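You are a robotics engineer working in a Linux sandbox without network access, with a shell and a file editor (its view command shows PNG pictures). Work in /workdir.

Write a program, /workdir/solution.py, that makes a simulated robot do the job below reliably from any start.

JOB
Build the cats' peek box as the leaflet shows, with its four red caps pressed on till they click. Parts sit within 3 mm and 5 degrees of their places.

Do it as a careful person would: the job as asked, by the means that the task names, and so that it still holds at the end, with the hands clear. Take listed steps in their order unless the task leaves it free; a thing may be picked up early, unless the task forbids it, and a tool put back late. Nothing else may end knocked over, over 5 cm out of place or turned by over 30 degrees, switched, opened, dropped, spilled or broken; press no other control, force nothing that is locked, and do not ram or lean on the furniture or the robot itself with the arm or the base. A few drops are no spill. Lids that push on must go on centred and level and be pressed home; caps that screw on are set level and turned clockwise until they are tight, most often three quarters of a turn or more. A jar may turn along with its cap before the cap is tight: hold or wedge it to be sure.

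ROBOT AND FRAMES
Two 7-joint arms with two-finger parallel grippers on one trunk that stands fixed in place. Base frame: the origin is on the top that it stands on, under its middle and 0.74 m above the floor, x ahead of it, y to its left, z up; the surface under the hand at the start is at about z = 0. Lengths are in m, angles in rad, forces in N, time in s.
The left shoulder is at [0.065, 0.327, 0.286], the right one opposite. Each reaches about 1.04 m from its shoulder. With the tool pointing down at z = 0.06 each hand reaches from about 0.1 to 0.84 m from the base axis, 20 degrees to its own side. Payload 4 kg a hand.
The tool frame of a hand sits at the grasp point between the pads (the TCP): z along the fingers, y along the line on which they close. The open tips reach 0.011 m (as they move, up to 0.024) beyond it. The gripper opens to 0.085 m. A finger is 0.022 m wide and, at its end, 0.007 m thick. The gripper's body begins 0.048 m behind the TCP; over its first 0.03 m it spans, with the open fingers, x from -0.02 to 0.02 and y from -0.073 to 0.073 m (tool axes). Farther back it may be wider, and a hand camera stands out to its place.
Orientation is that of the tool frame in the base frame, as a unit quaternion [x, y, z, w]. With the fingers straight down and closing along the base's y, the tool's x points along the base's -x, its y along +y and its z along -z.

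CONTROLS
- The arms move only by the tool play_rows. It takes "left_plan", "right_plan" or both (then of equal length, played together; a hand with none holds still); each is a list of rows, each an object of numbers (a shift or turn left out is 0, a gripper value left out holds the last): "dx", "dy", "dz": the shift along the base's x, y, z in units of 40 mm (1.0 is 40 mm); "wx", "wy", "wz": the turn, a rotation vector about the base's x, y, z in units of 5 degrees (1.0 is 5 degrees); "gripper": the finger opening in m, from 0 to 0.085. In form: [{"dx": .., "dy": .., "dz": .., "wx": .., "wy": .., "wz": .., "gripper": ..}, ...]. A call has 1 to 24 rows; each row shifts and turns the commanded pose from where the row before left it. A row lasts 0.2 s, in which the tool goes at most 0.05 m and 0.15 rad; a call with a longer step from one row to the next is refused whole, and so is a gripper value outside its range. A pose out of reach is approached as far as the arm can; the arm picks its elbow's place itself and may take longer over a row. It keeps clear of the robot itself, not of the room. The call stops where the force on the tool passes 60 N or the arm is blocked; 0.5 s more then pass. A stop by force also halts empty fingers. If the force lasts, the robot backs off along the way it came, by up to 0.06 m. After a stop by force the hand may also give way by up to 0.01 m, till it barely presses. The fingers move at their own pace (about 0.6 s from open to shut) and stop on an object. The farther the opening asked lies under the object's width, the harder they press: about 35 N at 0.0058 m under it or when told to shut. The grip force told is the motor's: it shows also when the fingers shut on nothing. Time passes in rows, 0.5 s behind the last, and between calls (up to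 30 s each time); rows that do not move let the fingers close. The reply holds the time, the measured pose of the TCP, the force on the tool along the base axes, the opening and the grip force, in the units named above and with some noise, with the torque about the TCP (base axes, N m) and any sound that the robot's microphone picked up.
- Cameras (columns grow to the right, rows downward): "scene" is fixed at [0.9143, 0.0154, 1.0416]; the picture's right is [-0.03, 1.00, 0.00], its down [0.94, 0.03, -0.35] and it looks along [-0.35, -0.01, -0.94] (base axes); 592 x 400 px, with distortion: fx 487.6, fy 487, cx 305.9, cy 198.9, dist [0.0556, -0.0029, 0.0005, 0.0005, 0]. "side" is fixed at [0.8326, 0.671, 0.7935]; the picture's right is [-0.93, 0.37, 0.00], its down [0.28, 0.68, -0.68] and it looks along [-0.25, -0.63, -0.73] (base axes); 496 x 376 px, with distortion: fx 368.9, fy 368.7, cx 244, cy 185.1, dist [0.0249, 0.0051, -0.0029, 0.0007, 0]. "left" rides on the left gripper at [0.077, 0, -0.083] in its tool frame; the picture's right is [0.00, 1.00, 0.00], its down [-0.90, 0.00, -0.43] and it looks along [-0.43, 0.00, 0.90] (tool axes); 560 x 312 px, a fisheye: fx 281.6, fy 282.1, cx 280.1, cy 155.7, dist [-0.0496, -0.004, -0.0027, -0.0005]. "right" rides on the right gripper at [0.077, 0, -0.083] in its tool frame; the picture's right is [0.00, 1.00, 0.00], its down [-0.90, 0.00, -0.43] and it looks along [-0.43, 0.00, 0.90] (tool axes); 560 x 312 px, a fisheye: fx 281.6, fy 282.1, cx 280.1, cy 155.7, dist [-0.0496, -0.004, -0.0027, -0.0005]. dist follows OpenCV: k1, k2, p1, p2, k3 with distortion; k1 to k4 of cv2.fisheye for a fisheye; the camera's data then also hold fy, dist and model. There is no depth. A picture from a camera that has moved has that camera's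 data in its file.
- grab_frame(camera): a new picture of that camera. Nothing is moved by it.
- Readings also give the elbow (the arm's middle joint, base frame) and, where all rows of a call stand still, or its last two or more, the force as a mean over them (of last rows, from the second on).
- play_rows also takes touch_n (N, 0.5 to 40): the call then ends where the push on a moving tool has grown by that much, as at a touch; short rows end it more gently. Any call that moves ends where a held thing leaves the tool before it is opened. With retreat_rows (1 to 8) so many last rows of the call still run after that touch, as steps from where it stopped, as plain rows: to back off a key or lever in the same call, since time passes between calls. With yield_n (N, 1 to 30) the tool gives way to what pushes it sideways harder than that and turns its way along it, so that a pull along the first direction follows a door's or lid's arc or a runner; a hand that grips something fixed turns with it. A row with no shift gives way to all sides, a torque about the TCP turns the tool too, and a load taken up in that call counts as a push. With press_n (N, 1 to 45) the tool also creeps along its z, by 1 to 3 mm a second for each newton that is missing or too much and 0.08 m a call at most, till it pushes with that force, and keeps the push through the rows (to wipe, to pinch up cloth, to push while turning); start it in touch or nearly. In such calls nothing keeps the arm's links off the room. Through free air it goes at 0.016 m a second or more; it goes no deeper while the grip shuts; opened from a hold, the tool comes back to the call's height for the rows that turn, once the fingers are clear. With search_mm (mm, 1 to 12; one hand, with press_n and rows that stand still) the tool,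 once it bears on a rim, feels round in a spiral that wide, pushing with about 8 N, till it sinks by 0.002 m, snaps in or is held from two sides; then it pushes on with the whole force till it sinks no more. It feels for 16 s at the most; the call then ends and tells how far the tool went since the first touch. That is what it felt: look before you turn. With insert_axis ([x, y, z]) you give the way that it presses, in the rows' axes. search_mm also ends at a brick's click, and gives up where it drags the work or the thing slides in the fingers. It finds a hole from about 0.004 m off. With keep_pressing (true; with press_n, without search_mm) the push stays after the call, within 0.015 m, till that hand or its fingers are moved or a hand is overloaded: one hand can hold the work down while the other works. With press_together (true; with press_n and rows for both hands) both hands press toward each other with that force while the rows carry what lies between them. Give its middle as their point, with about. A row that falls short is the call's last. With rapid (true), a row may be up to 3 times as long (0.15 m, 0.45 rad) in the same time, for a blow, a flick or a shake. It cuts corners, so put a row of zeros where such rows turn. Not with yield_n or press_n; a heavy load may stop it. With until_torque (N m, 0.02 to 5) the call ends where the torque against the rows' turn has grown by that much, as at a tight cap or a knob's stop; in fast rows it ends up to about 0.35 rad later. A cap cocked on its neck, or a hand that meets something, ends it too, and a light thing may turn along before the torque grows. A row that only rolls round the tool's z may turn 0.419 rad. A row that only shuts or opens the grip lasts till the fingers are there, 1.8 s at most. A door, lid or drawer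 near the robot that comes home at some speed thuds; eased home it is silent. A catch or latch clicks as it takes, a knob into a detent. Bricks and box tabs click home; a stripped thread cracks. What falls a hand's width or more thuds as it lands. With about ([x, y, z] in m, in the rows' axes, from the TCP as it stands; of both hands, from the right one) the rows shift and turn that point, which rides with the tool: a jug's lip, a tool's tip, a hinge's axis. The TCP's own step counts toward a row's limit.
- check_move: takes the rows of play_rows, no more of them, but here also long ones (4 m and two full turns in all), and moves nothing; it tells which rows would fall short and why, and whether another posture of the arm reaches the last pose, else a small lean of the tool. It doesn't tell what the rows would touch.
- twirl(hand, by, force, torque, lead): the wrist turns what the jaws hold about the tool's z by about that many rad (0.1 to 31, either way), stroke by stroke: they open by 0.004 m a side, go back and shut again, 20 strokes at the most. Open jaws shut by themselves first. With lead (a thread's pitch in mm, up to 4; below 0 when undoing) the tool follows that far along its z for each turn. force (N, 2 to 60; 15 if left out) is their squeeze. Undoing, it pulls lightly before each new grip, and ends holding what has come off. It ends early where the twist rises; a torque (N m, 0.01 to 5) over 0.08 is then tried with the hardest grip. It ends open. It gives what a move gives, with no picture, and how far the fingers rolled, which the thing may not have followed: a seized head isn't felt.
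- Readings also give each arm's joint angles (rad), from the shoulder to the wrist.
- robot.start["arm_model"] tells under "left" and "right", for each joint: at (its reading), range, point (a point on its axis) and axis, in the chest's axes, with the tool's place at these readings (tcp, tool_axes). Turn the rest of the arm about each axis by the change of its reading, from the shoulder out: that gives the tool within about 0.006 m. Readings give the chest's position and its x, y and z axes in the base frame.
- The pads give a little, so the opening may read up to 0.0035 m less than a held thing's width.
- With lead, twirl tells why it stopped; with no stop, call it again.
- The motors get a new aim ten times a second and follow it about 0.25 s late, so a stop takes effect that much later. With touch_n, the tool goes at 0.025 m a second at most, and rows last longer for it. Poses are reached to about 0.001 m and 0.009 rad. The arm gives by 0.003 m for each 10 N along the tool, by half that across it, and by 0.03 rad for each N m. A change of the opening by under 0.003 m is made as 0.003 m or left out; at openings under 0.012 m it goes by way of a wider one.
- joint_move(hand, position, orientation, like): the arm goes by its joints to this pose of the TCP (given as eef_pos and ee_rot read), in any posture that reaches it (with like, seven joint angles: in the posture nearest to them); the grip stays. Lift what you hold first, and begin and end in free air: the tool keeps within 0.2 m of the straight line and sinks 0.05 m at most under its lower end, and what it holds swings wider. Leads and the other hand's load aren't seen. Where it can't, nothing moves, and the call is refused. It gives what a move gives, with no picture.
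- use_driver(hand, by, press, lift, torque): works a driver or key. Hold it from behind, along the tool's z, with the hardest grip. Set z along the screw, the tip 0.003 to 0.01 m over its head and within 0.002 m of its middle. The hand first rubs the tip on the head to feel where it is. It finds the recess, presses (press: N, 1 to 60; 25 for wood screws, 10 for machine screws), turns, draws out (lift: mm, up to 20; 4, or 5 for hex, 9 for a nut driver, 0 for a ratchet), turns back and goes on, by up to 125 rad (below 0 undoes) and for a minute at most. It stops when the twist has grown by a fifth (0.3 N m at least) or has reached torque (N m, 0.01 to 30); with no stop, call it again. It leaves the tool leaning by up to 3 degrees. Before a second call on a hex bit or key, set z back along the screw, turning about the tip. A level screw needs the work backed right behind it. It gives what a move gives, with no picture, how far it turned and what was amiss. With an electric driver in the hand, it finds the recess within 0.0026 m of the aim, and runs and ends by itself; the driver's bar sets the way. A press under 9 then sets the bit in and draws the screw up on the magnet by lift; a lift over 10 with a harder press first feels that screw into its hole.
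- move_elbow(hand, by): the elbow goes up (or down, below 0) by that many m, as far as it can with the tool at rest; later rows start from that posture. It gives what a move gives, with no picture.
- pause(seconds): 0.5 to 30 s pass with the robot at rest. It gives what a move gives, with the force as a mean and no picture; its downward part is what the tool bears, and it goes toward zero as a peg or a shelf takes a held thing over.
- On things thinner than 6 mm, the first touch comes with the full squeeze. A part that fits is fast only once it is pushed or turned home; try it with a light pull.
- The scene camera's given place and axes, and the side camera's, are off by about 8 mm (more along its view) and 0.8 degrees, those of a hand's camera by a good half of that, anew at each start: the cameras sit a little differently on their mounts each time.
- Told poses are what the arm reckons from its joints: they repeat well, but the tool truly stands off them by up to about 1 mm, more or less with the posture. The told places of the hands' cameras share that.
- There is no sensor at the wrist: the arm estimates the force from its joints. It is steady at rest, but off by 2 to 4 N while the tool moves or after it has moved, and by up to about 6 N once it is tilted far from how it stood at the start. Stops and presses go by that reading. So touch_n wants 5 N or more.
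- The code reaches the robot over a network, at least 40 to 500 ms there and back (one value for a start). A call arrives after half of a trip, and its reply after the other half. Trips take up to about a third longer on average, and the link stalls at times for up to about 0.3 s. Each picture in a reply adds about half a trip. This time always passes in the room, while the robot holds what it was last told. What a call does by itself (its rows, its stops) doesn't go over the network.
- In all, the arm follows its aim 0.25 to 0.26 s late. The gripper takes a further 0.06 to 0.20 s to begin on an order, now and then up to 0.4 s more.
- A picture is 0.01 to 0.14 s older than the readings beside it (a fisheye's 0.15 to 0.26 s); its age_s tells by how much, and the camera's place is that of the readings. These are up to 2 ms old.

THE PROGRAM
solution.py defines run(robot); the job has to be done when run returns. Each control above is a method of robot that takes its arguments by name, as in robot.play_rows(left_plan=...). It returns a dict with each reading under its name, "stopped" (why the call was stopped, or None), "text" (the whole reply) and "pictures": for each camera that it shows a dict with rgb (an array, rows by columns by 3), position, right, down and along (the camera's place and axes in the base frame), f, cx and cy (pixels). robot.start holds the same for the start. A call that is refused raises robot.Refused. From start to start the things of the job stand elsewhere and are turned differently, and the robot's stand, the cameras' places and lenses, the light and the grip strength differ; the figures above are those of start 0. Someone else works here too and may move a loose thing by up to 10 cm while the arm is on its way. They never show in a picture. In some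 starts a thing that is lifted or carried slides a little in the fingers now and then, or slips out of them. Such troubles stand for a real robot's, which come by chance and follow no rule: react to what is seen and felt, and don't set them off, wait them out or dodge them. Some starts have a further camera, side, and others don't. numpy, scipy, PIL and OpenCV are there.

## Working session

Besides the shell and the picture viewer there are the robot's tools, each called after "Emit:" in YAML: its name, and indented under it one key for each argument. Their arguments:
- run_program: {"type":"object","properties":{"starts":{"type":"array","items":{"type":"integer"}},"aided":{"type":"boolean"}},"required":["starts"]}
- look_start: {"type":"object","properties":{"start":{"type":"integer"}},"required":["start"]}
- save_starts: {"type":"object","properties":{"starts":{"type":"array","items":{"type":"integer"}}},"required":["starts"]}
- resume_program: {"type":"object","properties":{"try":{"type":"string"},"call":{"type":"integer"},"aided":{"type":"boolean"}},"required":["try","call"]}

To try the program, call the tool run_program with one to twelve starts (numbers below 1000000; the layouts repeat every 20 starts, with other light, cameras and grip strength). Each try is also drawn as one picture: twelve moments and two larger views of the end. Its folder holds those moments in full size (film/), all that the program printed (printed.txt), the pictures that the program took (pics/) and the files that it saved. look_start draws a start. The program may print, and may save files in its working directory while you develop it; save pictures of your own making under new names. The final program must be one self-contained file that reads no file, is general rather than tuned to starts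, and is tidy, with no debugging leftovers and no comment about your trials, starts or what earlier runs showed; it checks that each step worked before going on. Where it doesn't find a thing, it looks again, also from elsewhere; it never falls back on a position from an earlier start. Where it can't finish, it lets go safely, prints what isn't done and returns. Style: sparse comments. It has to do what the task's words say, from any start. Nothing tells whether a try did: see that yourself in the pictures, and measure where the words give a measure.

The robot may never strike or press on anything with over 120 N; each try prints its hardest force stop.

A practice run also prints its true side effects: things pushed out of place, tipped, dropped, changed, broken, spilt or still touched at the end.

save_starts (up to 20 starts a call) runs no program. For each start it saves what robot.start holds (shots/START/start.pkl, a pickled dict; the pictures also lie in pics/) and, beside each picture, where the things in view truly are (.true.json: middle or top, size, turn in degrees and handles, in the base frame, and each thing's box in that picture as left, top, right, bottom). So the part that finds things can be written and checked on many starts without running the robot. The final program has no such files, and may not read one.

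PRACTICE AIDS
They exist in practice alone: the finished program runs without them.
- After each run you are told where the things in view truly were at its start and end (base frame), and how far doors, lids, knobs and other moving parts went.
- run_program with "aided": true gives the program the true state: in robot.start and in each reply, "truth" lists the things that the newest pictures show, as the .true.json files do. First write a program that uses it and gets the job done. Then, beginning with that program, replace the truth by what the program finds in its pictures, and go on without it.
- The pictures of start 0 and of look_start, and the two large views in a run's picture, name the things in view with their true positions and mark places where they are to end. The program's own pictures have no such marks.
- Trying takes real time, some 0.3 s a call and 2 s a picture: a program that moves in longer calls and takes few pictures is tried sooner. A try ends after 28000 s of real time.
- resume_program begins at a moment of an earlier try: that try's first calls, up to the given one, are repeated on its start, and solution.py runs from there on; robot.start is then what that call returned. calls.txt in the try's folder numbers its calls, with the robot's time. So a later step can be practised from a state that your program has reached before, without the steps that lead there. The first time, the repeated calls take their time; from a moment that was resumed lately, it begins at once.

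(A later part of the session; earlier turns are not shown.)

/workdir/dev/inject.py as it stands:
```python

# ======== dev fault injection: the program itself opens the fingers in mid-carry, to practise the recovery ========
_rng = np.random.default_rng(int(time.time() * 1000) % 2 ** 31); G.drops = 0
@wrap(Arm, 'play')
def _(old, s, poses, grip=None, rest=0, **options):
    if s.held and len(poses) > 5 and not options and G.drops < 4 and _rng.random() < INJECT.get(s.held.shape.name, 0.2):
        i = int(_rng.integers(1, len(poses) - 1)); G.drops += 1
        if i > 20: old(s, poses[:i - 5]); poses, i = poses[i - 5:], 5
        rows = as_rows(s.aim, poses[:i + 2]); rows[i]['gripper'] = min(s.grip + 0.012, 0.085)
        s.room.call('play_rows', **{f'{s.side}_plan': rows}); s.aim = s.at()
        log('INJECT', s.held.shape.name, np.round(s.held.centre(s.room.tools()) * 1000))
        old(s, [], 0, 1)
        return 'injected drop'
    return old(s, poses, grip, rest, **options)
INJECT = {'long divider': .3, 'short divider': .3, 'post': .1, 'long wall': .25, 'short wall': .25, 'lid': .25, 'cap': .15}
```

```bash
cd /workdir && cat mk.sh && rm -f dev/inject.py && cat src/e_arm.py src/f_room.py
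```

```text
#!/bin/bash
cd /workdir
case "$1" in
  final) cat src/*.py > solution.py;;
  inject) cat src/*.py dev/tail.py dev/inject.py > solution.py;;
  *) cat src/*.py dev/tail.py > solution.py;;
esac
python3 -m py_compile solution.py && rm -rf __pycache__


# ---------------------------------------------------------------- arms

UPPER_ARM, FOREARM, WRIST_TO_TCP = 0.4208, 0.3143, 0.3096
WIDE_OPEN = 0.085
ROW_KEYS = ('dx', 'dy', 'dz', 'wx', 'wy', 'wz')
ROW_UNITS = np.repeat([0.04, math.radians(5)], 3)


class Setback(Exception):
    """A step did not go as planned."""


class BadHold(Setback):
    """A part has shifted in the fingers so that it has to be taken anew."""


class Lost(Setback):
    """A part is not where it was."""

    def __init__(self, shape, near):
        super().__init__(f'lost a {shape.name}')
        self.shape, self.near = shape, near


def tip_reach(width):
    return math.sqrt(0.0575 ** 2 - (width / 2 - 0.0055) ** 2) - 0.0335


def gripper(width):
    """The hand as boxes in its tool frame: the two pads first, the camera and the wrist last."""
    h, t = width / 2 / MM, tip_reach(width) / MM
    links = [(-11, 11, h, h + 7.5, t - 37.5, t), (-8, 8, h + 7, h + 14, t - 37.5, t - 5.5),
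             (-19.5, 19.5, h, h + 15, t - 52, t - 37.5), (-14, 14, h + 15, h + 31, t - 60, t - 44),
             (-19.5, 19.5, min(h, 12), max(h + 31, 62), -95, t - 52)]
    return Boxes.spans(*[(x0, x1, s * y0, s * y1, z0, z1) for x0, x1, y0, y1, z0, z1 in links for s in (-1, 1)],
                       (-20, 20, -30, 30, -95, -48), (-62, 38, -43, 43, -150, -80), (30, 98, -16, 16, -125, -79),
                       (-47, 76, -50, 50, -180, -125), (-47, 47, -47, 47, -330, -180))


def glide(A, B, count, long_way=False):
    """Poses on the straight line from A to B, leaning and turning evenly."""
    (lean0, yaw0), (lean1, yaw1) = lean_and_yaw(A[:3, :3]), lean_and_yaw(B[:3, :3])
    by = wrapped(yaw1 - yaw0)
    by -= math.copysign(2 * math.pi, by) * long_way
    f = (np.arange(count)[:, None] + 1) / count
    poses = np.tile(np.eye(4), (count, 1, 1))
    poses[:, :3, 3] = A[:3, 3] + f * (B[:3, 3] - A[:3, 3])
    poses[:, :3, :3] = rot(lean0 + f * (lean1 - lean0)) @ rot((yaw0 + f * by) * EZ) @ DOWN
    return poses


def wrapped(angle):
    return (angle + math.pi) % (2 * math.pi) - math.pi


def as_rows(start, poses):
    return [dict(zip(ROW_KEYS, map(float, offset(B, A) / ROW_UNITS))) for A, B in zip([start, *poses], poses)]


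def paced(start, poses, step=0.04, spin=0.14):
    """The same path in steps that one row each can take."""
    rows = []
    for A, B in zip([start, *poses], poses):
        d = offset(B, A)
        count = max(1, math.ceil(max(np.linalg.norm(d[:3]) / step, np.linalg.norm(d[3:]) / spin) - 1e-6))
        rows += [nudged(A, d * (k + 1) / count) for k in range(count)]
    return rows


def backed(tools, by):
    return shifted(tools, -by * tools[..., :3, 2])


def leaning(tools):
    return np.arccos(np.clip(-tools[..., 2, 2], -1, 1))


class Arm:
    def __init__(self, room, side):
        self.room, self.side, self.outward = room, side, 1 if side == 'left' else -1
        start = room.robot.start
        model = start['arm_model'][side]
        chest = pose(start['chest position'], np.transpose(start['chest axes']))
        self.shoulder = apply(chest, np.array([[*model['point'][0][:2], model['point'][1][2]]]))[0]
        self.first_sign = np.sign(model['axis'][0][2])
        self.last_sign = np.sign(np.dot(model['axis'][6], model['tool_axes'][2]))
        self.mount, self.held, self.grip, self.failures = Mount(), None, 0.0, []
        self.aim = self.at()
        self.camera = inv(self.aim) @ View(start['pictures'][side]).told

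    def read(self, name):
        return self.room.readings[f'{self.side}_{name}']

    def at(self):
        return pose(self.read('eef_pos'), Rotation.from_quat(self.read('ee_rot')).as_matrix())

    def width(self):
        return float(np.clip(self.read('grip_width'), 0, WIDE_OPEN))

    def holds(self, width, within=0.0016):
        return self.read('grip_force') > 5 and self.width() > 0.002 and abs(self.width() - width) < within

    def joints(self, poses):
        """Where the wrist and the raised elbow are at each pose."""
        wrist = backed(poses, WRIST_TO_TCP)[..., :3, 3]
        line = wrist - self.shoulder
        far = np.linalg.norm(line, axis=-1, keepdims=True)
        along = (UPPER_ARM ** 2 - FOREARM ** 2 + far ** 2) / (2 * far)
        up = unit(EZ - line * line[..., 2:] / far ** 2) * np.sqrt(np.maximum(UPPER_ARM ** 2 - along ** 2, 0))
        return wrist, self.shoulder + line * along / far + up

    def bones(self, poses):
        """Points along the arm, from the back of the hand to the elbow."""
        wrist, elbow = self.joints(poses)
        back = backed(poses, 0.2)[..., :3, 3]
        return np.stack([back, *np.linspace((back + wrist) / 2, wrist, 2), *np.linspace(wrist, elbow, 6)[1:]], -2)

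    def posture(self, poses):
        """The wrist's distance from the shoulder, its bend and its roll."""
        z, (wrist, elbow) = poses[..., :3, 2], self.joints(poses)
        forearm = unit(wrist - elbow)
        hinge = np.cross(z, forearm)
        roll = np.arctan2((hinge * poses[..., :3, 0]).sum(-1), (hinge * poses[..., :3, 1]).sum(-1))
        return np.linalg.norm(wrist - self.shoulder, axis=-1), np.arccos(np.clip((forearm * z).sum(-1), -1, 1)), roll

    def strain(self, poses):
        """0 for easy poses, more near the joints' ends, infinite out of reach."""
        far, bend, roll = self.posture(poses)
        cost = (np.maximum(far - 0.67, 0) * 15 + np.maximum(bend - 1.7, 0) * 3 + np.maximum(0.5 - bend, 0) * 3
                + np.maximum(abs(roll) - 2.4, 0) * 2)
        return np.where((far < 0.72) & (far > 0.27) & (bend < 1.96) & (bend > 0.15) & (abs(roll) < 2.9), cost, np.inf)

    def long_way(self, goal):
        """Whether the wrist has to turn the long way round to get to a pose."""
        roll = np.unwrap(self.posture(np.array([self.aim, *glide(self.aim, goal, 12)]))[2])
        now = self.read('joint angles')[6] * self.last_sign
        return abs(now + wrapped(roll[0] - now) + roll[-1] - roll[0]) > math.pi

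    def play(self, poses, grip=None, rest=0, **options):
        """Plays one row to each pose and then rests; gives why the arm stopped, if it did."""
        rows = as_rows(self.aim, poses) + [{} for _ in range(rest)]
        if grip is not None:
            rows[0]['gripper'] = float(np.clip(grip, 0, WIDE_OPEN))
        for i in range(0, len(rows), 24):
            stopped = self.room.call('play_rows', **{f'{self.side}_plan': rows[i:i + 24]}, **options)['stopped']
            if stopped or self.held and not self.holds(self.grip):
                break
        self.aim = poses[-1] if len(poses) else self.aim
        shift, angle = apart(self.aim, self.at())
        if stopped or shift > 1.2 * MM or angle > 0.6:
            self.aim = self.at()
        return stopped

    def slide(self, goal, step=0.03, **options):
        return self.play(paced(self.aim, [goal], step), **options)

    def steer(self, goal, step, **options):
        """Slides to a pose, making up for how far the hand now stands off its aim."""
        self.aim = self.at()
        return self.slide(goal, step, **options)

    def set_grip(self, width):
        self.play([], width, rest=1)

    def reaches(self, poses):
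        every = math.ceil(len(poses) / 24)
        rows = as_rows(self.aim, list(poses)[::-every][::-1])
        return 'fall short' not in self.room.robot.check_move(**{f'{self.side}_plan': rows})['text']

    def repose(self, T):
        """Goes to a pose by the joints, ending in the usual elbow-up posture."""
        _, bend, roll = self.posture(T)
        line = self.joints(T)[0] - self.shoulder
        like = [self.first_sign * math.atan2(line[1], line[0]), 0.6, 0, 1.5, 0, bend, self.last_sign * roll]
        self.room.call('joint_move', hand=self.side, position=T[:3, 3].tolist(), like=list(map(float, like)),
                       orientation=Rotation.from_matrix(T[:3, :3]).as_quat().tolist())
        self.aim = self.at()


# ---------------------------------------------------------------- moving about and looking

CLEARANCE = 0.015
OVER_ALL_PARTS = 0.105
LOOKS = np.array([turn(EZ, yaw) @ DOWN @ turn(EY, lean)
                  for yaw in range(0, 360, 20) for lean in (70, 55, 15, 0, -15, -30, -45)])
AIMS = unit([(0, 0, 1), (-0.3, 0, 1), (0.3, 0, 1)])
DETOURS = np.array(list(itertools.product(np.arange(0.36, 0.7, 0.055), np.arange(-0.42, 0.5, 0.07))))


def surroundings(mat):
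    """The table, the leaflet that leans behind the mat, and what stands past the table's right end."""
    foot = mat[0, 3] - 0.18
    leaflet = Boxes.spans((-200, 0, -330, 330, -20, 340)).at(pose((foot, 0, 0), turn(EY, -35)))
    beyond = Boxes.spans((-100, 1100, -1200, -625, 0, 180)).at(pose((0, mat[1, 3], 0)))
    return Boxes.join([Boxes.spans((-200, 1100, -1200, 1200, -50, 0)), leaflet, beyond])


class Room:
    """The robot, with what it knows of the things around it."""

    def __init__(self, robot):
        self.robot, self.readings = robot, robot.start
        self.arms = [Arm(self, 'left'), Arm(self, 'right')]
        self.things, self.floor, self.clicks = [], None, 0
        self.limits = surroundings(flat(0.55, 0, 0))

    def call(self, name, **arguments):
        try:
            self.readings = getattr(self.robot, name)(**arguments)
        except self.robot.Refused as refusal:
            raise Setback(f'a move was refused: {refusal}') from None
        self.clicks += bool(re.search(r'heard:.*(snap|click)', self.readings['text']))
        return self.readings

    def other(self, arm):
        return self.arms[arm is self.arms[0]]

    def tools(self):
        return {arm.side: arm.at() for arm in self.arms}

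    def standing(self, *without):
        return [t for t in self.things if t not in without and not isinstance(t.parent, str)]

    def loose(self, shape):
        return [t for t in self.things if t.shape is shape and t.parent is not self.floor]

    def built(self):
        return [t for t in self.things if self.floor in t.chain()]

    def open_seats(self, shape):
        taken = [middle(shape, t.local) for t in self.built() if t.shape is shape]
        return [s for s in SEATS[shape] if all(np.linalg.norm(middle(shape, s) - spot) > 0.02 for spot in taken)]

    def over_box(self, points, margin=0.0):
        return (abs(apply(inv(self.floor.at()), points)[:, :2]) < FLOOR.hi[:2] + margin).all(1)

    def obstacles(self, *without):
        return Boxes.join([self.limits] + [t.shape.hull.at(t.at()) for t in self.standing(*without)])

    def bulk(self, arm, width=None):
        """A hand and what it holds, in the tool frame."""
        hand = gripper(arm.width() if width is None else width)
        return Boxes.join([hand, arm.held.shape.hull.at(arm.held.local)]) if arm.held else hand

    def leeway(self, arm, poses, sinking=0.0):
        """The gap from an arm at each pose to the other arm, whose hand may yet sink by so much."""
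        other = self.other(arm)
        there = [shifted(other.at(), -by * EZ) for by in {0, sinking / 2, sinking}]
        hands = self.bulk(arm).at(poses).gap(Boxes.join(self.bulk(other).at(T) for T in there), 0.05)
        between = arm.bones(poses)[:, :, None] - other.bones(np.array(there)).reshape(-1, 3)
        return np.minimum(hands, np.linalg.norm(between, axis=-1).min((1, 2)) - 0.13)

    def crowded(self, arm, poses, sinking=0.0):
        """Whether the other arm is too near to each pose."""
        other = self.other(arm)
        uncrossed = (arm.joints(poses)[0] - other.joints(other.at())[0])[:, 1] * arm.outward
        return (uncrossed < 0.08) | (self.leeway(arm, poses, sinking) < 0.035)

    def route(self, arm, goal, opening):
        """A way to a pose over all that stands between; a load is kept low, and off the box and the table's edge."""
        start, load = arm.aim, arm.held
        relief = Relief(self.obstacles(), CLEARANCE)
        dots = Boxes.join([self.bulk(arm), self.bulk(arm, opening).pick(slice(8))]).dotted(0.025)
        long_way = arm.long_way(goal)
        spin = apart(glide(start, goal, 8, long_way)[0], start)[1] * 8
        direct = np.linalg.norm(goal[:2, 3] - start[:2, 3])
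        extra = np.linalg.norm(DETOURS - start[:2, 3], axis=1) + np.linalg.norm(DETOURS - goal[:2, 3], axis=1) - direct
        found = []
        for via in [(start[:2, 3] + goal[:2, 3]) / 2, *DETOURS[extra < (0.25 if load else -1)]]:
            corners = np.array([start[:2, 3], via, goal[:2, 3]])
            marks = np.r_[0, np.cumsum(np.linalg.norm(np.diff(corners, axis=0), axis=1) + 1e-9)]
            count = math.ceil(max(marks[-1] / 0.024, spin / 7.5, 1))
            poses = np.array([start, *glide(start, goal, count, long_way)])
            for axis in (0, 1):
                poses[:, axis, 3] = np.interp(np.linspace(0, marks[-1], count + 1), marks, corners[:, axis])
            points = apply(poses, dots)
            ground = np.maximum(relief.at(points), 0 if load else OVER_ALL_PARTS)
            needed = poses[:, 2, 3] + (ground + CLEARANCE - points[..., 2]).max(1)
            needed = ndimage.maximum_filter1d(needed, 3, mode='nearest')
            if not load:
                needed = np.maximum(needed, poses[:, 2, 3])
            steps = abs(np.arange(count + 1) - np.arange(count + 1)[:, None])
            needed[[0, -1]] = np.maximum(needed[[0, -1]], poses[[0, -1], 2, 3])
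            poses[:, 2, 3] = (needed - 0.02 * steps).max(1)
            cost = 100 * (arm.posture(poses)[0] > 0.722).mean() + marks[-1]
            if load:
                centres = apply(poses, apply(load.local, load.shape.middle[None]))[:, 0]
                risk = 12 * centres[:, 2] + 4 * self.over_box(centres, 0.01) + 30 * np.maximum(centres[:, 0] - 0.66, 0)
                cost += risk.mean() * max(marks[-1], spin / 400)
            found.append((cost, [poses[0], *poses, poses[-1], goal]))
        return np.array(min(found, key=lambda way: way[0])[1])

    def travel(self, arm, goal, opening=None, make_way=True):
        """Takes a hand to a pose in free air; the other one makes way if it is empty."""
        other = self.other(arm)
        path = self.route(arm, goal, opening)
        if make_way and not other.held and self.crowded(arm, path).any():
            self.park(other)
        if other.held and self.leeway(arm, path[2:]).min() < 0.015:
            raise Setback(f'the {other.side} hand is in the way')
        if not arm.reaches(path):
            high = shifted(goal, max(0, 0.25 - goal[2, 3]) * EZ)
            self.check(arm, arm.slide(shifted(arm.aim, max(0, 0.25 - arm.aim[2, 3]) * EZ)))
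            arm.repose(high if np.isfinite(arm.strain(high)) else path[-2])
            path = self.route(arm, goal, opening)
        self.check(arm, arm.play(paced(arm.aim, path), opening, rest=2))
        shift, angle = apart(arm.at(), goal)
        if shift > 0.008 or angle > 3:
            raise Setback(f'the {arm.side} hand fell short of its goal')

    def check(self, arm, stopped=None):
        """Raises a setback where the hand has lost its load or was stopped."""
        if arm.held and not arm.holds(arm.grip, WIDE_OPEN):
            part, arm.held = arm.held, None
            self.things.remove(part)
            raise Lost(part.shape, part.centre(self.tools()))
        if arm.held and not arm.holds(arm.grip):
            arm.grip = arm.width()
            raise BadHold(f'the {arm.held.shape.name} has shifted in the hand')
        if stopped:
            raise Setback(stopped)

    def park(self, arm):
        rest = tool_pose((0.42, arm.outward * 0.52, 0.28), arm.outward * 60)
        if apart(arm.aim, rest)[0] > 0.01:
            self.travel(arm, rest, make_way=False)

    def snap(self, arm):
        view = View(self.robot.grab_frame(camera=arm.side)['pictures'][arm.side], arm.side, arm.mount)
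        view.tools = {**self.tools(), arm.side: view.told @ inv(arm.camera)}
        view.robot_boxes = Boxes.join(gripper(a.width()).pick(slice(11 if a is arm else None)).at(view.tools[a.side])
                                      for a in self.arms).grown(MM)
        return view

    def viewpoints(self, arm, thing, distance, taken, sinking):
        """Poses for a hand's camera to look at a thing from, and how poor each one is."""
        other, T = self.other(arm), shifted(thing.at(self.tools()), -sinking / 2 * EZ)
        target = middle(thing.shape, T)
        look, aim, far = np.array(list(itertools.product(range(len(LOOKS)), range(len(AIMS)), range(6)))).T
        R, far = LOOKS[look], 1.17 ** far
        rays = np.einsum('nij,nj->ni', R @ arm.camera[:3, :3], AIMS[aim])
        eyes = target - rays * distance * far[:, None]
        tools = np.tile(np.eye(4), (len(R), 1, 1))
        tools[:, :3, :3], tools[:, :3, 3] = R, eyes - R @ arm.camera[:3, 3]
        roll = arm.posture(tools)[2] - arm.posture(arm.aim)[2]
        faces = 1 / (thing.shape.hi - thing.shape.lo)
        face_on = abs(rays @ T[:3, :3]) @ faces / np.linalg.norm(faces)
        cost = (arm.strain(tools) + 2.5 * far / (0.3 + 0.7 * face_on) + 0.7 * leaning(tools) + 0.15 * abs(roll)
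                + 8 * (1 - AIMS[aim, 2]) + 5 * np.maximum(rays[:, 2] + 0.5, 0)
                + np.linalg.norm(tools[:, :3, 3] - arm.aim[:3, 3], axis=1))
        for view in taken:
            cost += 3 * np.exp((rays @ unit(target - view.eye()[:3, 3]) - 1) * 5)
        cost[apply(tools, gripper(arm.width()).corners().reshape(-1, 3))[..., 2].min(1) < OVER_ALL_PARTS] = np.inf
        best = np.argsort(cost)[:np.isfinite(cost).sum()][:None if other.held else 250]
        if not len(best):
            return []
        cost, tools, eyes = cost[best], tools[best], eyes[best]
        blockers = [self.limits] + [t.shape.core.at(t.at()) for t in self.standing(thing)]
        if other.held:
            blockers.append(gripper(other.width()).at(shifted(other.at(), -sinking / 2 * EZ)))
        blockers = Boxes.join(blockers)
        cost += 4 * np.mean([blockers.hides(spot, eyes, 0) for spot in apply(T, thing.shape.filling[:12])], 0)
        crowded = self.crowded(arm, tools, sinking)
        unfit = (gripper(arm.width()).at(tools).gap(self.obstacles()) < 0.025) | crowded & bool(other.held)
        return [(c, arm, tool) for c, tool in zip((cost + 0.4 * crowded)[~unfit], tools[~unfit])]

    def look_at(self, thing, distance, taken=(), arms=None, sinking=0.0):
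        """A new picture of a thing, from a side that the views taken so far lack."""
        options = [option for arm in arms or self.arms if not arm.held
                   for option in self.viewpoints(arm, thing, distance, taken, sinking)]
        for _, arm, tool in sorted(options, key=lambda option: option[0])[:8]:
            with contextlib.suppress(Setback):
                self.travel(arm, tool)
                return self.snap(arm)
        raise Setback(f'there is no view of the {thing.shape.name}')

    def look_round(self, thing, distance, count, arms=None):
        views = []
        for _ in range(count):
            views.append(self.look_at(thing, distance, views, arms))
        return views
```

```bash
cd /workdir && cat dev/tail.py; cat dev/sum.sh
```

```text
# ======== dev instrumentation ========
import pickle, time, traceback, resource
np.set_printoptions(precision=2, suppress=True, linewidth=200)
LOG = open('log.txt', 'w'); REC = open('rec.pkl', 'wb'); DUMP = open('dump.pkl', 'wb')
class G: lifts = 0; origin = None; n = 0; clock = 0; truth = None; job = None; k = 0; t0 = time.process_time()
_print = print
def log(*a): _print(f'[{G.n} {G.clock:.0f}]', *a, file=LOG, flush=True)
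def print(*a): log('PRINT', *a)
def mmdeg(d): return np.r_[d[:3] * 1000, np.degrees(d[3:])]
def brief(T):
    return f'{np.round(T[:3,3]*1000).astype(int)} z{np.round(T[:3,2],2)} yaw{math.degrees(math.atan2(T[1,0],T[0,0])):.0f}'
class Proxy:
    def __init__(s, r): s.r = r; s.start = r.start; s.Refused = r.Refused; s.rec('start', r.start)
    def rec(s, name, r):
        q = dict(r)
        if q.get('pictures'): q['pictures'] = {c: {k: v for k, v in p.items() if k != 'rgb'} for c, p in q['pictures'].items()}
        pickle.dump((name, G.n, q), REC); REC.flush()
    def __getattr__(s, name):
        def f(**k):
            try: r = getattr(s.r, name)(**k)
            except s.r.Refused as e: log('REFUSED', name, e); s.rec(name, {'refused': str(e)}); raise
            G.n += 1; G.clock = r.get('clock', G.clock); s.rec(name, r)
            if r.get('truth'): G.truth = r['truth']
            for p in (r.get('pictures') or {}).values(): p['n'] = G.n
            if name == 'check_move':
                if 'fall short' in r['text']: log('check', r['text'][:260].replace('\n', ' '))
            elif name != 'grab_frame':
                extra = [l for l in r['text'].split('\n') if not l.startswith(('left', 'right', 'chest', 'clock', 'truth'))]
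                extra = [e.split('; the commanded')[0].replace('the force on the tool changed by as much as was asked', 'touch')[:200] for e in extra]
                if extra or name != 'play_rows': log('   ', name, *extra)
            return r
        return f
_vi = View.__init__
def _view_init(s, picture, *a): _vi(s, picture, *a); s.n = picture.get('n')
View.__init__ = _view_init
def dump(tag, views):
    J = G.job; G.k += 1
    things = [(t.shape.name, t.local, t.parent if not isinstance(t.parent, Thing) else 'floor') for t in J.things]
    pickle.dump(dict(k=G.k, tag=tag, n=G.n, things=things, truth=G.truth,
                     views=[(v.n, v.side, v.mount.local, v.local, v.tools, v.robot_boxes.poses, v.robot_boxes.half) for v in views],
                     origin=G.origin, casts={a.side: a.mount.cast for a in J.arms}, clicked=[J.things.index(t) for t in J.clicked if t in J.things], arms=[(a.mount.local, a.camera, a.aim, a.grip) for a in J.arms]), DUMP); DUMP.flush()
    return f'#{G.k}'
def wrap(cls, name):
    def deco(after):
        old = getattr(cls, name)
        def new(*a, **k): return after(old, *a, **k)
        setattr(cls, name, new)
    return deco
def true_gap(t):
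    c = [(np.array(x['centre']) - t.centre(G.job.tools()), x) for x in G.truth or [] if x['name'].endswith(t.shape.name)]
    if not c: return ''
    d, x = min(c, key=lambda d: np.linalg.norm(d[0])); return f"true{np.round(d*1000,1)} yaw{x['yaw']} tilt{x['tilt']}"
@wrap(Job, 'survey')
def _(old, s):
    old(s); log('survey done cpu', round(time.process_time() - G.t0), 'mounts', *[mmdeg(offset(a.mount.local, np.eye(4))) for a in s.arms], 'casts', *[a.mount.cast for a in s.arms], dump('survey', []))
    for t in s.things: log('   ', t.shape.name, brief(t.at()))
@wrap(Job, 'adjust')
def _(old, s, views):
    old(s, views); log('adjust', np.array([support([v], s.floor, s.things)[0] for v in views[:8]]), dump('adjust', views))
@wrap(Job, 'candidates')
def _(old, s, views, shape, *a):
    r = old(s, views, shape, *a); log('cand', shape.name, [(round(support(views, t, s.standing())[0], 2), np.round(t.centre() * 1000).astype(int).tolist()) for t in r[:7]].__repr__().replace('np.float64', ''), dump('cand', views)); return r
@wrap(Job, 'inspect')
def _(old, s, t, views):
    n = len(views); r = old(s, t, views)
    log('inspect', t.shape.name, r, f'+{len(views)-n}', round(support(views, t, s.standing())[0], 2), round(lead(views, t, s.standing())), brief(t.local), true_gap(t), dump('inspect', views)); return r
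@wrap(Job, 'plan')
def _(old, s, parts, seats):
    t = time.process_time(); p = old(s, parts, seats); P, W, C = grasps(p.part.shape)
    if p.seat is None: log('PLAN', p.part.shape.name, 'NO SEAT', p.cost, brief(p.part.local), true_gap(p.part), dump('plan', [])); return p
    log('PLAN', p.part.shape.name, round(p.cost, 2), brief(p.part.local), 'seat', np.round(p.seat[:3, 3] * 1000), *[f'{a.side} {brief(P[g])}' for a, g in p.holds],
        'lean', round(math.degrees(leaning(p.part.local @ P[p.holds[0][1]]))), round(math.degrees(leaning(s.floor.at() @ p.seat @ P[p.holds[-1][1]]))), 'cpu', round(time.process_time() - t, 1), dump('plan', []))
    G.seat = p.seat; return p
@wrap(Job, 'plan_shove')
def _(old, s, part):
    t = time.process_time(); r = old(s, part); log('SHOVE', r[0].side, brief(r[1]), r[2] * 1000, 'cpu', round(time.process_time() - t, 1)); return r
@wrap(Job, 'take')
def _(old, s, arm, part, Gp, *a):
    log('take', arm.side, 'err', mmdeg(offset(arm.at(), part.at(s.tools()) @ Gp)), true_gap(part))
    try: old(s, arm, part, Gp, *a)
    finally: log('   width', arm.read('grip_width'), arm.read('grip_force'), arm.read('contact_force'))
    G.nominal = part.local
def seat_err(s, arm): return mmdeg(offset(arm.held.at(s.tools()), s.floor.at() @ G.seat))
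@wrap(Job, 'gauge')
def _(old, s, arm, views, box=False):
    f = s.floor.local.copy()
    try: old(s, arm, views, box)
    finally: log('gauge', np.array([support([v], arm.held, s.things)[0] for v in views] + [pooled_support(views, s.built(), s.things)]), 'inhand', mmdeg(offset(arm.held.local, G.nominal)).round(1), 'floor', mmdeg(offset(s.floor.local, f))[[0, 1, 2, 5]].round(1),
        'obs', mmdeg(offset(views[-1].local, np.eye(4)))[:3].round(1), 'err', seat_err(s, arm).round(1) if box else '', dump('gauge', views))
@wrap(Fitting, 'lower')
def _(old, s, h, *a, **k):
    r = old(s, h, *a, **k); log('      lower', round(h * 1000, 1), np.round(s.aside * 1000, 1), seat_err(s.job, s.arm).round(1), s.arm.read('contact_force')); return r
@wrap(Fitting, 'thread')
def _(old, s, gate):
    n = G.lifts
    try: old(s, gate)
    finally: log('THREAD', s.part.shape.name, round(gate * 1000), 'tries', G.lifts - n + 1)
@wrap(Fitting, 'lift')
def _(old, s, h): G.lifts += 1; log('      lift', s.heights()[::4] * 1000); old(s, h)
@wrap(Job, 'sits')
def _(old, s, part, views):
    r = old(s, part, views); t, scene = Thing(part.shape, part.at()), s.standing(part); fit(views, [t], {t: sigma(2, 2, 3, 1, 1, 2)}, scene)
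    log('sits', part.shape.name, r, mmdeg(offset(t.local, part.at())).round(1), 'misfit', round(misfit(part.shape, t.local, part.at()) * 1000, 1), np.array(support(views, t, scene)), 'lead', round(lead(views, t, scene)), true_gap(part), dump('sits', views)); return r
@wrap(Job, 'register')
def _(old, s, views, *a):
    f = s.floor.local.copy(); r = old(s, views, *a); log('register', round(r, 2), mmdeg(offset(s.floor.local, f))[[0, 1, 2, 5]].round(1)); return r
@wrap(Job, 'press')
def _(old, s, cap):
    _play = Arm.play; seat = cap.local
    def spy(a, *x, **k):
        r = _play(a, *x, **k); log('   press at', ((apply(a.at(), tip_reach(0) * EZ[None])[0] - (s.floor.at() @ seat)[:3, 3]) * 1000).round(1), a.read('contact_force'), r and r[:60]); return r
    Arm.play = spy
    try: return old(s, cap)
    finally: Arm.play = _play
for _name in ('add', 'review', 'set_down', 'hand_over', 'hunt'):
    def _mk(name):
        @wrap(Job, name)
        def _(old, s, *a):
            if name != 'hunt' or s.missing(a[0]): log('==', name, getattr(a[0], 'name', '') if a else '', dump(name, []))
            return old(s, *a)
    _mk(_name)
_ji = Job.__init__
def _job_init(s, r): G.job = s; _ji(s, r)
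Job.__init__ = _job_init
_run = run
def run(robot):
    try: _run(Proxy(robot))
    except Exception: log(traceback.format_exc()); _print('CRASH')
    log('END cpu', round(time.process_time() - G.t0), 'MB', resource.getrusage(0).ru_maxrss // 1024)
#!/bin/bash
# sum.sh RUN : one line per start
for d in /workdir/runs/$1*; do echo "${d##*/}: $(grep -E "THREAD|PRINT|END|== (hand|set|hunt)|Error|REFUSED|False" $d/log.txt | grep -v "tries 1$" | sed -E 's/PRINT //; s/Setback: //; s/ \[-? ?[0-9. -]+\]//g; s/^\[([0-9]+) [0-9]+\]/\1/' | cut -c1-70 | head -${2:-24} | tr '\n' '|')"; done
```

```bash
cd /workdir && sed -i '/inject/d' mk.sh && cat src/a_geom.py src/b_shapes.py
```

```text
"""Builds the cats' peek box: dividers, posts, walls, lid and caps, in the leaflet's order."""
import contextlib
import functools
import itertools
import math
import re

import cv2
import numpy as np
from scipy import ndimage, optimize
from scipy.spatial.transform import Rotation

MM = 0.001
EX, EY, EZ = np.eye(3)
DOWN = np.diag([-1.0, 1.0, -1.0])


# ---------------------------------------------------------------- geometry

def unit(v):
    v = np.asarray(v, float)
    return v / (np.linalg.norm(v, axis=-1, keepdims=True) + 1e-12)


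def rot(vec):
    return Rotation.from_rotvec(vec).as_matrix()


def rotvec(R):
    return Rotation.from_matrix(R).as_rotvec()


def turn(axis, degrees):
    return rot(np.radians(degrees) * np.asarray(axis, float))


def pose(p=(0, 0, 0), R=None):
    T = np.eye(4)
    T[:3, 3] = p
    if R is not None:
        T[:3, :3] = R
    return T


def flat(x, y, z, yaw=0.0):
    return pose((x, y, z), turn(EZ, yaw))


def inv(T):
    out = np.zeros_like(T)
    out[..., :3, :3] = np.swapaxes(T[..., :3, :3], -1, -2)
    out[..., :3, 3] = -np.einsum('...ji,...j->...i', T[..., :3, :3], T[..., :3, 3])
    out[..., 3, 3] = 1
    return out


def apply(T, points):
    return points @ np.swapaxes(T[..., :3, :3], -1, -2) + T[..., None, :3, 3]


def shifted(T, by):
    T = T.copy()
    T[..., :3, 3] += by
    return T


def nudged(T, twist):
    """Shifts T and turns it about its own origin, both in base axes."""
    return pose(T[:3, 3] + twist[:3], rot(twist[3:]) @ T[:3, :3])


def offset(T, ref):
    return np.r_[T[:3, 3] - ref[:3, 3], rotvec(T[:3, :3] @ ref[:3, :3].T)]


def apart(T, ref):
    d = offset(T, ref)
    return np.linalg.norm(d[:3]), math.degrees(np.linalg.norm(d[3:]))


def swing(a, b):
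    """The least rotation that takes direction a to direction b."""
    axis = np.cross(a, b)
    if np.linalg.norm(axis) < 1e-9:
        axis = np.cross(a, [0.3, 0.5, 0.8]) * 1e-9
    return rot(axis / np.linalg.norm(axis) * math.atan2(np.linalg.norm(axis), np.dot(a, b)))


def lean_and_yaw(R):
    lean = swing(-EZ, R[:, 2])
    level = lean.T @ R @ DOWN
    return rotvec(lean), math.atan2(level[1, 0], level[0, 0])


def tool_pose(p, yaw=0.0, lean=(0, 0, 0)):
    return pose(p, rot(lean) @ turn(EZ, yaw) @ DOWN)


class Boxes:
    """A set of oriented boxes: poses (..., n, 4, 4) and half sizes (n, 3)."""

    def __init__(self, poses, half):
        self.poses, self.half = np.asarray(poses, float), np.asarray(half, float)

    @staticmethod
    def spans(*spans):
        lo, hi = np.array(spans, float)[:, 0::2] * MM, np.array(spans, float)[:, 1::2] * MM
        return Boxes([pose(c) for c in (lo + hi) / 2], abs(hi - lo) / 2)

    @staticmethod
    def join(sets):
        sets = list(sets)
        return Boxes(np.concatenate([s.poses for s in sets], -3), np.concatenate([s.half for s in sets]))

    def at(self, T):
        return Boxes(T[..., None, :, :] @ self.poses, self.half)

    def pick(self, which):
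        return Boxes(self.poses[..., which, :, :], self.half[which])

    def corners(self):
        signs = np.array(list(itertools.product((-1, 1), repeat=3)))
        return apply(self.poses, signs * self.half[:, None])

    def grown(self, by):
        return Boxes(self.poses, self.half + by)

    def dotted(self, step):
        """Points all over the boxes."""
        grids = [itertools.product(*(np.linspace(-h, h, math.ceil(2 * h / step) + 1) for h in half))
                 for half in self.half]
        return np.concatenate([apply(T, np.array(list(grid))) for T, grid in zip(self.poses, grids)])

    def distance(self, points):
        """Signed distance of each point to the nearest box."""
        best = np.full(points.shape[:-1], np.inf)
        for T, half in zip(self.poses, self.half):
            d = abs((points - T[:3, 3]) @ T[:3, :3]) - half
            best = np.minimum(best, np.linalg.norm(np.maximum(d, 0), axis=-1) + np.minimum(d.max(-1), 0))
        return best

    def hides(self, eye, points, slack):
        """Whether a box lies on the sight line to each point, more than slack before it."""
        rays = points - eye
        length = np.linalg.norm(rays, axis=-1)
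        R = self.poses[:, :3, :3]
        start = np.einsum('nji,nj->ni', R, eye - self.poses[:, :3, 3])[:, None]
        way = (rays / length[:, None]) @ R + 1e-12
        a, b = (-self.half[:, None] - start) / way, (self.half[:, None] - start) / way
        near, far = np.minimum(a, b).max(-1), np.maximum(a, b).min(-1)
        return ((near < far) & (near > 0) & (near < length - slack)).any(0)

    def gap(self, other, limit=0.03):
        """Least separation from the boxes of other (below 0: overlap), for each leading index."""
        poses = self.poses.reshape(-1, len(self.half), 4, 4)
        best = np.full(len(poses), limit)
        local = np.einsum('bji,kabj->kabi', other.poses[:, :3, :3],
                          poses[:, :, None, :3, 3] - other.poses[:, :3, 3])
        rough = np.linalg.norm(np.maximum(abs(local) - other.half, 0), axis=-1)
        k, a, b = np.nonzero(rough - np.linalg.norm(self.half, axis=1)[:, None] < limit)
        t, ha, hb = local[k, a, b], self.half[a], other.half[b]
        R = np.swapaxes(other.poses[b, :3, :3], 1, 2) @ poses[k, a, :3, :3]
        A = abs(R)
        gap = np.maximum((abs(t) - hb - np.einsum('nij,nj->ni', A, ha)).max(1),
                         (abs(np.einsum('nij,ni->nj', R, t)) - ha - np.einsum('nij,ni->nj', A, hb)).max(1))
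        for i, j in itertools.product(range(3), repeat=2):
            i1, i2, j1, j2 = (i + 1) % 3, (i + 2) % 3, (j + 1) % 3, (j + 2) % 3
            size = np.hypot(R[:, i1, j], R[:, i2, j])
            d = (abs(t[:, i2] * R[:, i1, j] - t[:, i1] * R[:, i2, j]) - hb[:, i1] * A[:, i2, j]
                 - hb[:, i2] * A[:, i1, j] - ha[:, j1] * A[:, i, j2] - ha[:, j2] * A[:, i, j1])
            gap = np.where(size > 0.05, np.maximum(gap, d / (size + 1e-9)), gap)
        np.minimum.at(best, k, gap)
        return best.reshape(self.poses.shape[:-3])


class Relief:
    """The height of a set of boxes over the table, spread sideways by a margin."""

    CELL, CORNER, CELLS = 0.003, np.array([-0.2, -1.2]), np.array([450, 800])

    def __init__(self, boxes, margin=0.0):
        self.heights = np.zeros(self.CELLS, np.float32)
        for T, half, corners in zip(boxes.poses, boxes.half + (self.CELL / 4), boxes.corners()):
            (i0, j0), (i1, j1) = self.index(corners.min(0) - self.CELL), self.index(corners.max(0) + self.CELL)
            grid = np.stack(np.meshgrid(np.arange(i0, i1 + 1), np.arange(j0, j1 + 1), indexing='ij'), -1)
            start = (grid * self.CELL + self.CORNER - T[:2, 3]) @ T[:2, :3]
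            a, b = ((side * half - start) / (T[2, :3] + 1e-9) for side in (-1, 1))
            bottom, top = np.minimum(a, b).max(-1), np.maximum(a, b).min(-1)
            patch = self.heights[i0:i1 + 1, j0:j1 + 1]
            np.maximum(patch, np.where(bottom < top, top + T[2, 3] - self.CELL / 4, 0), out=patch)
        size = 2 * round(margin / self.CELL) + 1
        self.heights = cv2.dilate(self.heights, cv2.getStructuringElement(cv2.MORPH_ELLIPSE, (size, size)))

    def index(self, points):
        return np.clip(np.round((points[..., :2] - self.CORNER) / self.CELL).astype(int), 0, self.CELLS - 1)

    def at(self, points):
        index = self.index(points)
        return self.heights[index[..., 0], index[..., 1]]


# ---------------------------------------------------------------- shapes

HOLLOW, RIDGE, SMOOTH = range(3)


class Shape:
    """A part in mm: boxes less cuts, one turned piece about z, round holes; with the edges that it shows."""

    def __init__(self, name, colour, solid=(), cuts=(), turned=(), holes=(), corner=0, step=3.0, turns=()):
        self.name, self.colour, self.step = name, colour, step * MM
        self.profile = np.array(turned, float).reshape(-1, 2) * MM
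        rod = [(max(r for r, _ in turned), turned[0][1], turned[-1][1])] if turned else []
        self.core, self.hull = (Boxes.spans(*solid, *[square(0, 0, r * k, z0, z1) for r, z0, z1 in rod])
                                for k in (0.65, 1.0))
        self.cuts = Boxes.spans(*cuts) if cuts else None
        corners = self.hull.corners().reshape(-1, 3)
        self.lo, self.hi = corners.min(0), corners.max(0)
        self.middle = (self.lo + self.hi) / 2
        self.radius = np.linalg.norm(self.hi - self.middle)
        across = (self.lo, self.hi) if solid else np.zeros((2, 3))
        self.marks = np.array([(a[0], b[1], c[2]) for a in across for b in across for c in (self.lo, self.hi)])
        self.alike = [pose(self.middle - R @ self.middle, R) for R in (np.eye(3), *turns)]
        rows = [row for span in (*solid, *cuts) for row in self.straight_edges(span)]
        run = unit(np.diff(self.profile, axis=0))
        self.slopes = np.c_[run[:, 1], -run[:, 0]]
        for i, (r, z) in enumerate(self.profile):
            below = self.slopes[i - 1] if i else np.array([0, 1 if solid else -1])
            above = self.slopes[i] if i < len(run) else np.array([0, 1])
            kind = HOLLOW if solid and not i else SMOOTH if below @ above > 0.9 else RIDGE
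            rows += self.round_edges(z * EZ, EZ, r, below, above, kind)
        for centre, up, r in holes:
            rows += self.round_edges(np.array(centre) * MM, up, r * MM, (0, 1), (-1, 0), RIDGE)
        rows = np.array(rows)
        rows = rows[(abs(rows[:, :2] - self.middle[:2]) < (self.hi - self.middle)[:2] - corner * MM + 1e-6).any(1)]
        self.points, self.along, self.kind = rows[:, :3], rows[:, 3:6], rows[:, 12]
        self.normals = rows[:, 6:12].reshape(-1, 2, 3)
        self.filling = self.fill(holes)

    def inside(self, points):
        full = self.core.distance(points) < 0
        return full & (self.cuts.distance(points) > 0) if self.cuts else full

    def fill(self, holes):
        points = np.random.default_rng(0).uniform(self.lo, self.hi, (3000, 3))
        keep = self.core.distance(points) < 0
        for centre, up, r in holes if self.hull.half[0].min() < 4 * MM else ():
            keep &= np.linalg.norm(np.cross(points - np.array(centre) * MM, up), axis=1) > r * MM
        return points[keep][:24]

    def straight_edges(self, span):
        ends = np.sort(np.reshape(span, (3, 2)), 1) * MM
        sides = np.array([(1, 1), (1, -1), (-1, 1), (-1, -1)])
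        for a, i, j in itertools.product(range(3), (0, 1), (0, 1)):
            u, v, w = np.roll(np.eye(3), -a, 0)
            at = spaced(*ends[a], self.step)
            points = at[:, None] * u + ends[(a + 1) % 3, i] * v + ends[(a + 2) % 3, j] * w
            for p, full in zip(points, self.inside(points[:, None] + sides @ [v, w] * 0.1 * MM)):
                if full.sum() in (1, 3):
                    s = -sides[full][0] if full.sum() == 1 else sides[~full][0]
                    yield np.r_[p, u, s[0] * v, s[1] * w, RIDGE if full.sum() == 1 else HOLLOW]

    def round_edges(self, centre, up, r, first, second, kind):
        angles = spaced(0, 2 * math.pi, min(0.55, self.step / r))
        radial = np.c_[np.cos(angles), np.sin(angles), 0 * angles] @ swing(EZ, up).T
        return [np.r_[centre + r * n, np.cross(up, n), first @ np.array([n, up]), second @ np.array([n, up]), kind]
                for n in radial]

    def facing(self, eye, which=slice(None)):
        """Which edge points an eye (..., 3) in the part's own axes could see."""
        rays = unit(eye[..., None, :] - self.points[which])
        count = (np.einsum('nkj,...nj->...nk', self.normals[which], rays) > 0.02).sum(-1)
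        kind = self.kind[which]
        return np.where(kind == HOLLOW, count == 2, np.where(kind == RIDGE, count > 0, count == 1))

    def edges(self, eye):
        """Points and directions of the edges and outlines that face an eye."""
        seen = self.facing(eye)
        points, along = [self.points[seen]], [self.along[seen]]
        for a, b, n in zip(self.profile, self.profile[1:], self.slopes):
            cosine = (n @ a - n[1] * eye[2]) / (n[0] * math.hypot(eye[0], eye[1]) + 1e-12)
            for sign in (-1, 1) if abs(cosine) < 0.9 else ():
                angle = math.atan2(eye[1], eye[0]) + sign * math.acos(cosine)
                plane = np.array([(math.cos(angle), math.sin(angle), 0), EZ])
                at = spaced(0, 1, self.step / np.linalg.norm(b - a))[:, None]
                points.append((a + at * (b - a)) @ plane)
                along.append(unit(b - a) @ plane + 0 * at)
        return np.concatenate(points), np.concatenate(along)


def misfit(shape, T, place):
    """How far a part's corners lie from those of a place, whichever way round it may sit there."""
    ways = apply(place @ np.array(shape.alike), shape.marks)
    return np.linalg.norm(apply(T, shape.marks) - ways, axis=-1).max(1).min()


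def spaced(start, end, step):
    count = max(1, round((end - start) / step))
    return start + (np.arange(count) + 0.5) / count * (end - start)


def mirrored(x, y):
    return [(sx * x, sy * y) for sx, sy in ((1, 1), (-1, 1), (-1, -1), (1, -1))]


def square(x, y, half, z0, z1):
    return x - half, x + half, y - half, y + half, z0, z1


def panel(name, colour, length, height, peek_at, peek_radius, notch=None):
    return Shape(name, colour, [(-length / 2, length / 2, -2.5, 2.5, 0, height)],
                 cuts=[(-2.9, 2.9, -2.5, 2.5, *notch)] if notch else (),
                 holes=[((x, y, height / 2), unit((0, y, 0)), peek_radius) for x, y in mirrored(peek_at, 2.5)],
                 turns=[turn(axis, 180) for axis in ([EZ] if notch else [EZ, EX, EY])])


CORNERS = mirrored(97, 67)
FLOOR = Shape('floor', 'pale', [(-115, 115, -85, 85, 0, 16)],
              cuts=[square(x, y, 6.25, 4, 16) for x, y in CORNERS]
              + [(-94.2, 94.2, -2.75, 2.75, 12, 16), (-2.75, 2.75, -64.2, 64.2, 12, 16)],
              corner=7, step=4, turns=[turn(EZ, 180)])
LID = Shape('lid', 'pale', [(-115, 115, -85, 85, 0, 6)], turned=[(10.8, 6), (10.8, 28.5), (9.8, 30)],
            holes=[((x, y, z), up, r) for places, r in ((CORNERS, 5.3), (mirrored(48, 35), 22.8))
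                   for x, y in places for z, up in ((6, EZ), (0, -EZ))],
            corner=7, step=4, turns=[turn(EZ, 180)])
POST = Shape('post', 'brown', [square(0, 0, 12.7, 11.5, 69.5), square(0, 0, 5.9, 0, 11.5)],
             cuts=[(6, 12.7, -2.7, 2.7, 11.5, 69.5), (-2.7, 2.7, 6, 12.7, 11.5, 69.5)],
             turned=[(4.8, 69.5), (4.8, 82), (3.6, 84.5)], step=2.5)
CAP = Shape('cap', 'red', turned=[(11.7, 0), (11.7, 11), (11.2, 14.8), (9.2, 18.5)], holes=[((0, 0, 0), -EZ, 5.2)],
            step=2.5, turns=[turn(EZ, angle) for angle in range(30, 360, 30)])
LONG_DIVIDER = panel('long divider', 'white', 188, 61, 48, 18, (30.5, 61))
SHORT_DIVIDER = panel('short divider', 'orange', 128, 61, 34, 17, (0, 30.5))
LONG_WALL = panel('long wall', 'green', 181, 57, 45, 18)
SHORT_WALL = panel('short wall', 'yellow', 121, 57, 28, 15)
PANELS = (LONG_WALL, SHORT_WALL, SHORT_DIVIDER, LONG_DIVIDER)

MAT_TOP, CAP_HEIGHT = 10 * MM, 20 * MM
HOLDERS = [(x, 279) for x in range(-125, 126, 50)]
RACK = [(105, -282 + 66 * k) for k in (-1.5, -0.5, 0.5, 1.5)]
BOARD = Shape('mat', 'blue', [(-166, 166, -421, 421, 0, 10), (87, 123, -407, -157, 10, 22)]
              + [(-140, 10, y - 5, y + 5, 10, 18) for y in (-349, -211)]
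              + [(x + sx * 0.26, x + sx, y + sy - 5.7, y + sy + 5.7, 10, 25)
                 for x, y in HOLDERS for sx, sy in mirrored(11, 53)],
              cuts=[square(x, y, 6.2, 11, 22) for x, y in RACK], corner=12, step=6)
PATCH = Shape('table', 'blue', [(-50, 50, -50, 50, 10, 50)], step=50)


def seat(x, y, z, yaw=0):
    return flat(x * MM, y * MM, z * MM, yaw)


# The leaflet's steps: each part's seats on the floor, and the heights (mm) over them where it has to thread in.
SEATS = {LONG_DIVIDER: [seat(0, 0, 12)],
         SHORT_DIVIDER: [seat(0, 0, 12, 90)],
         POST: [seat(x, y, 4.5, 180 + 90 * k) for k, (x, y) in enumerate(CORNERS)],
         LONG_WALL: [seat(0, y, 16) for y in (-67, 67)],
         SHORT_WALL: [seat(x, 0, 16, 90) for x in (-97, 97)],
         LID: [seat(0, 0, 74)],
         CAP: [seat(x, y, 80) for x, y in CORNERS]}
GATES = {LONG_DIVIDER: (4,), SHORT_DIVIDER: (61, 30.5, 4), POST: (11.5,),
         LONG_WALL: (73, 58), SHORT_WALL: (73, 58), LID: (15,), CAP: (9,)}
```

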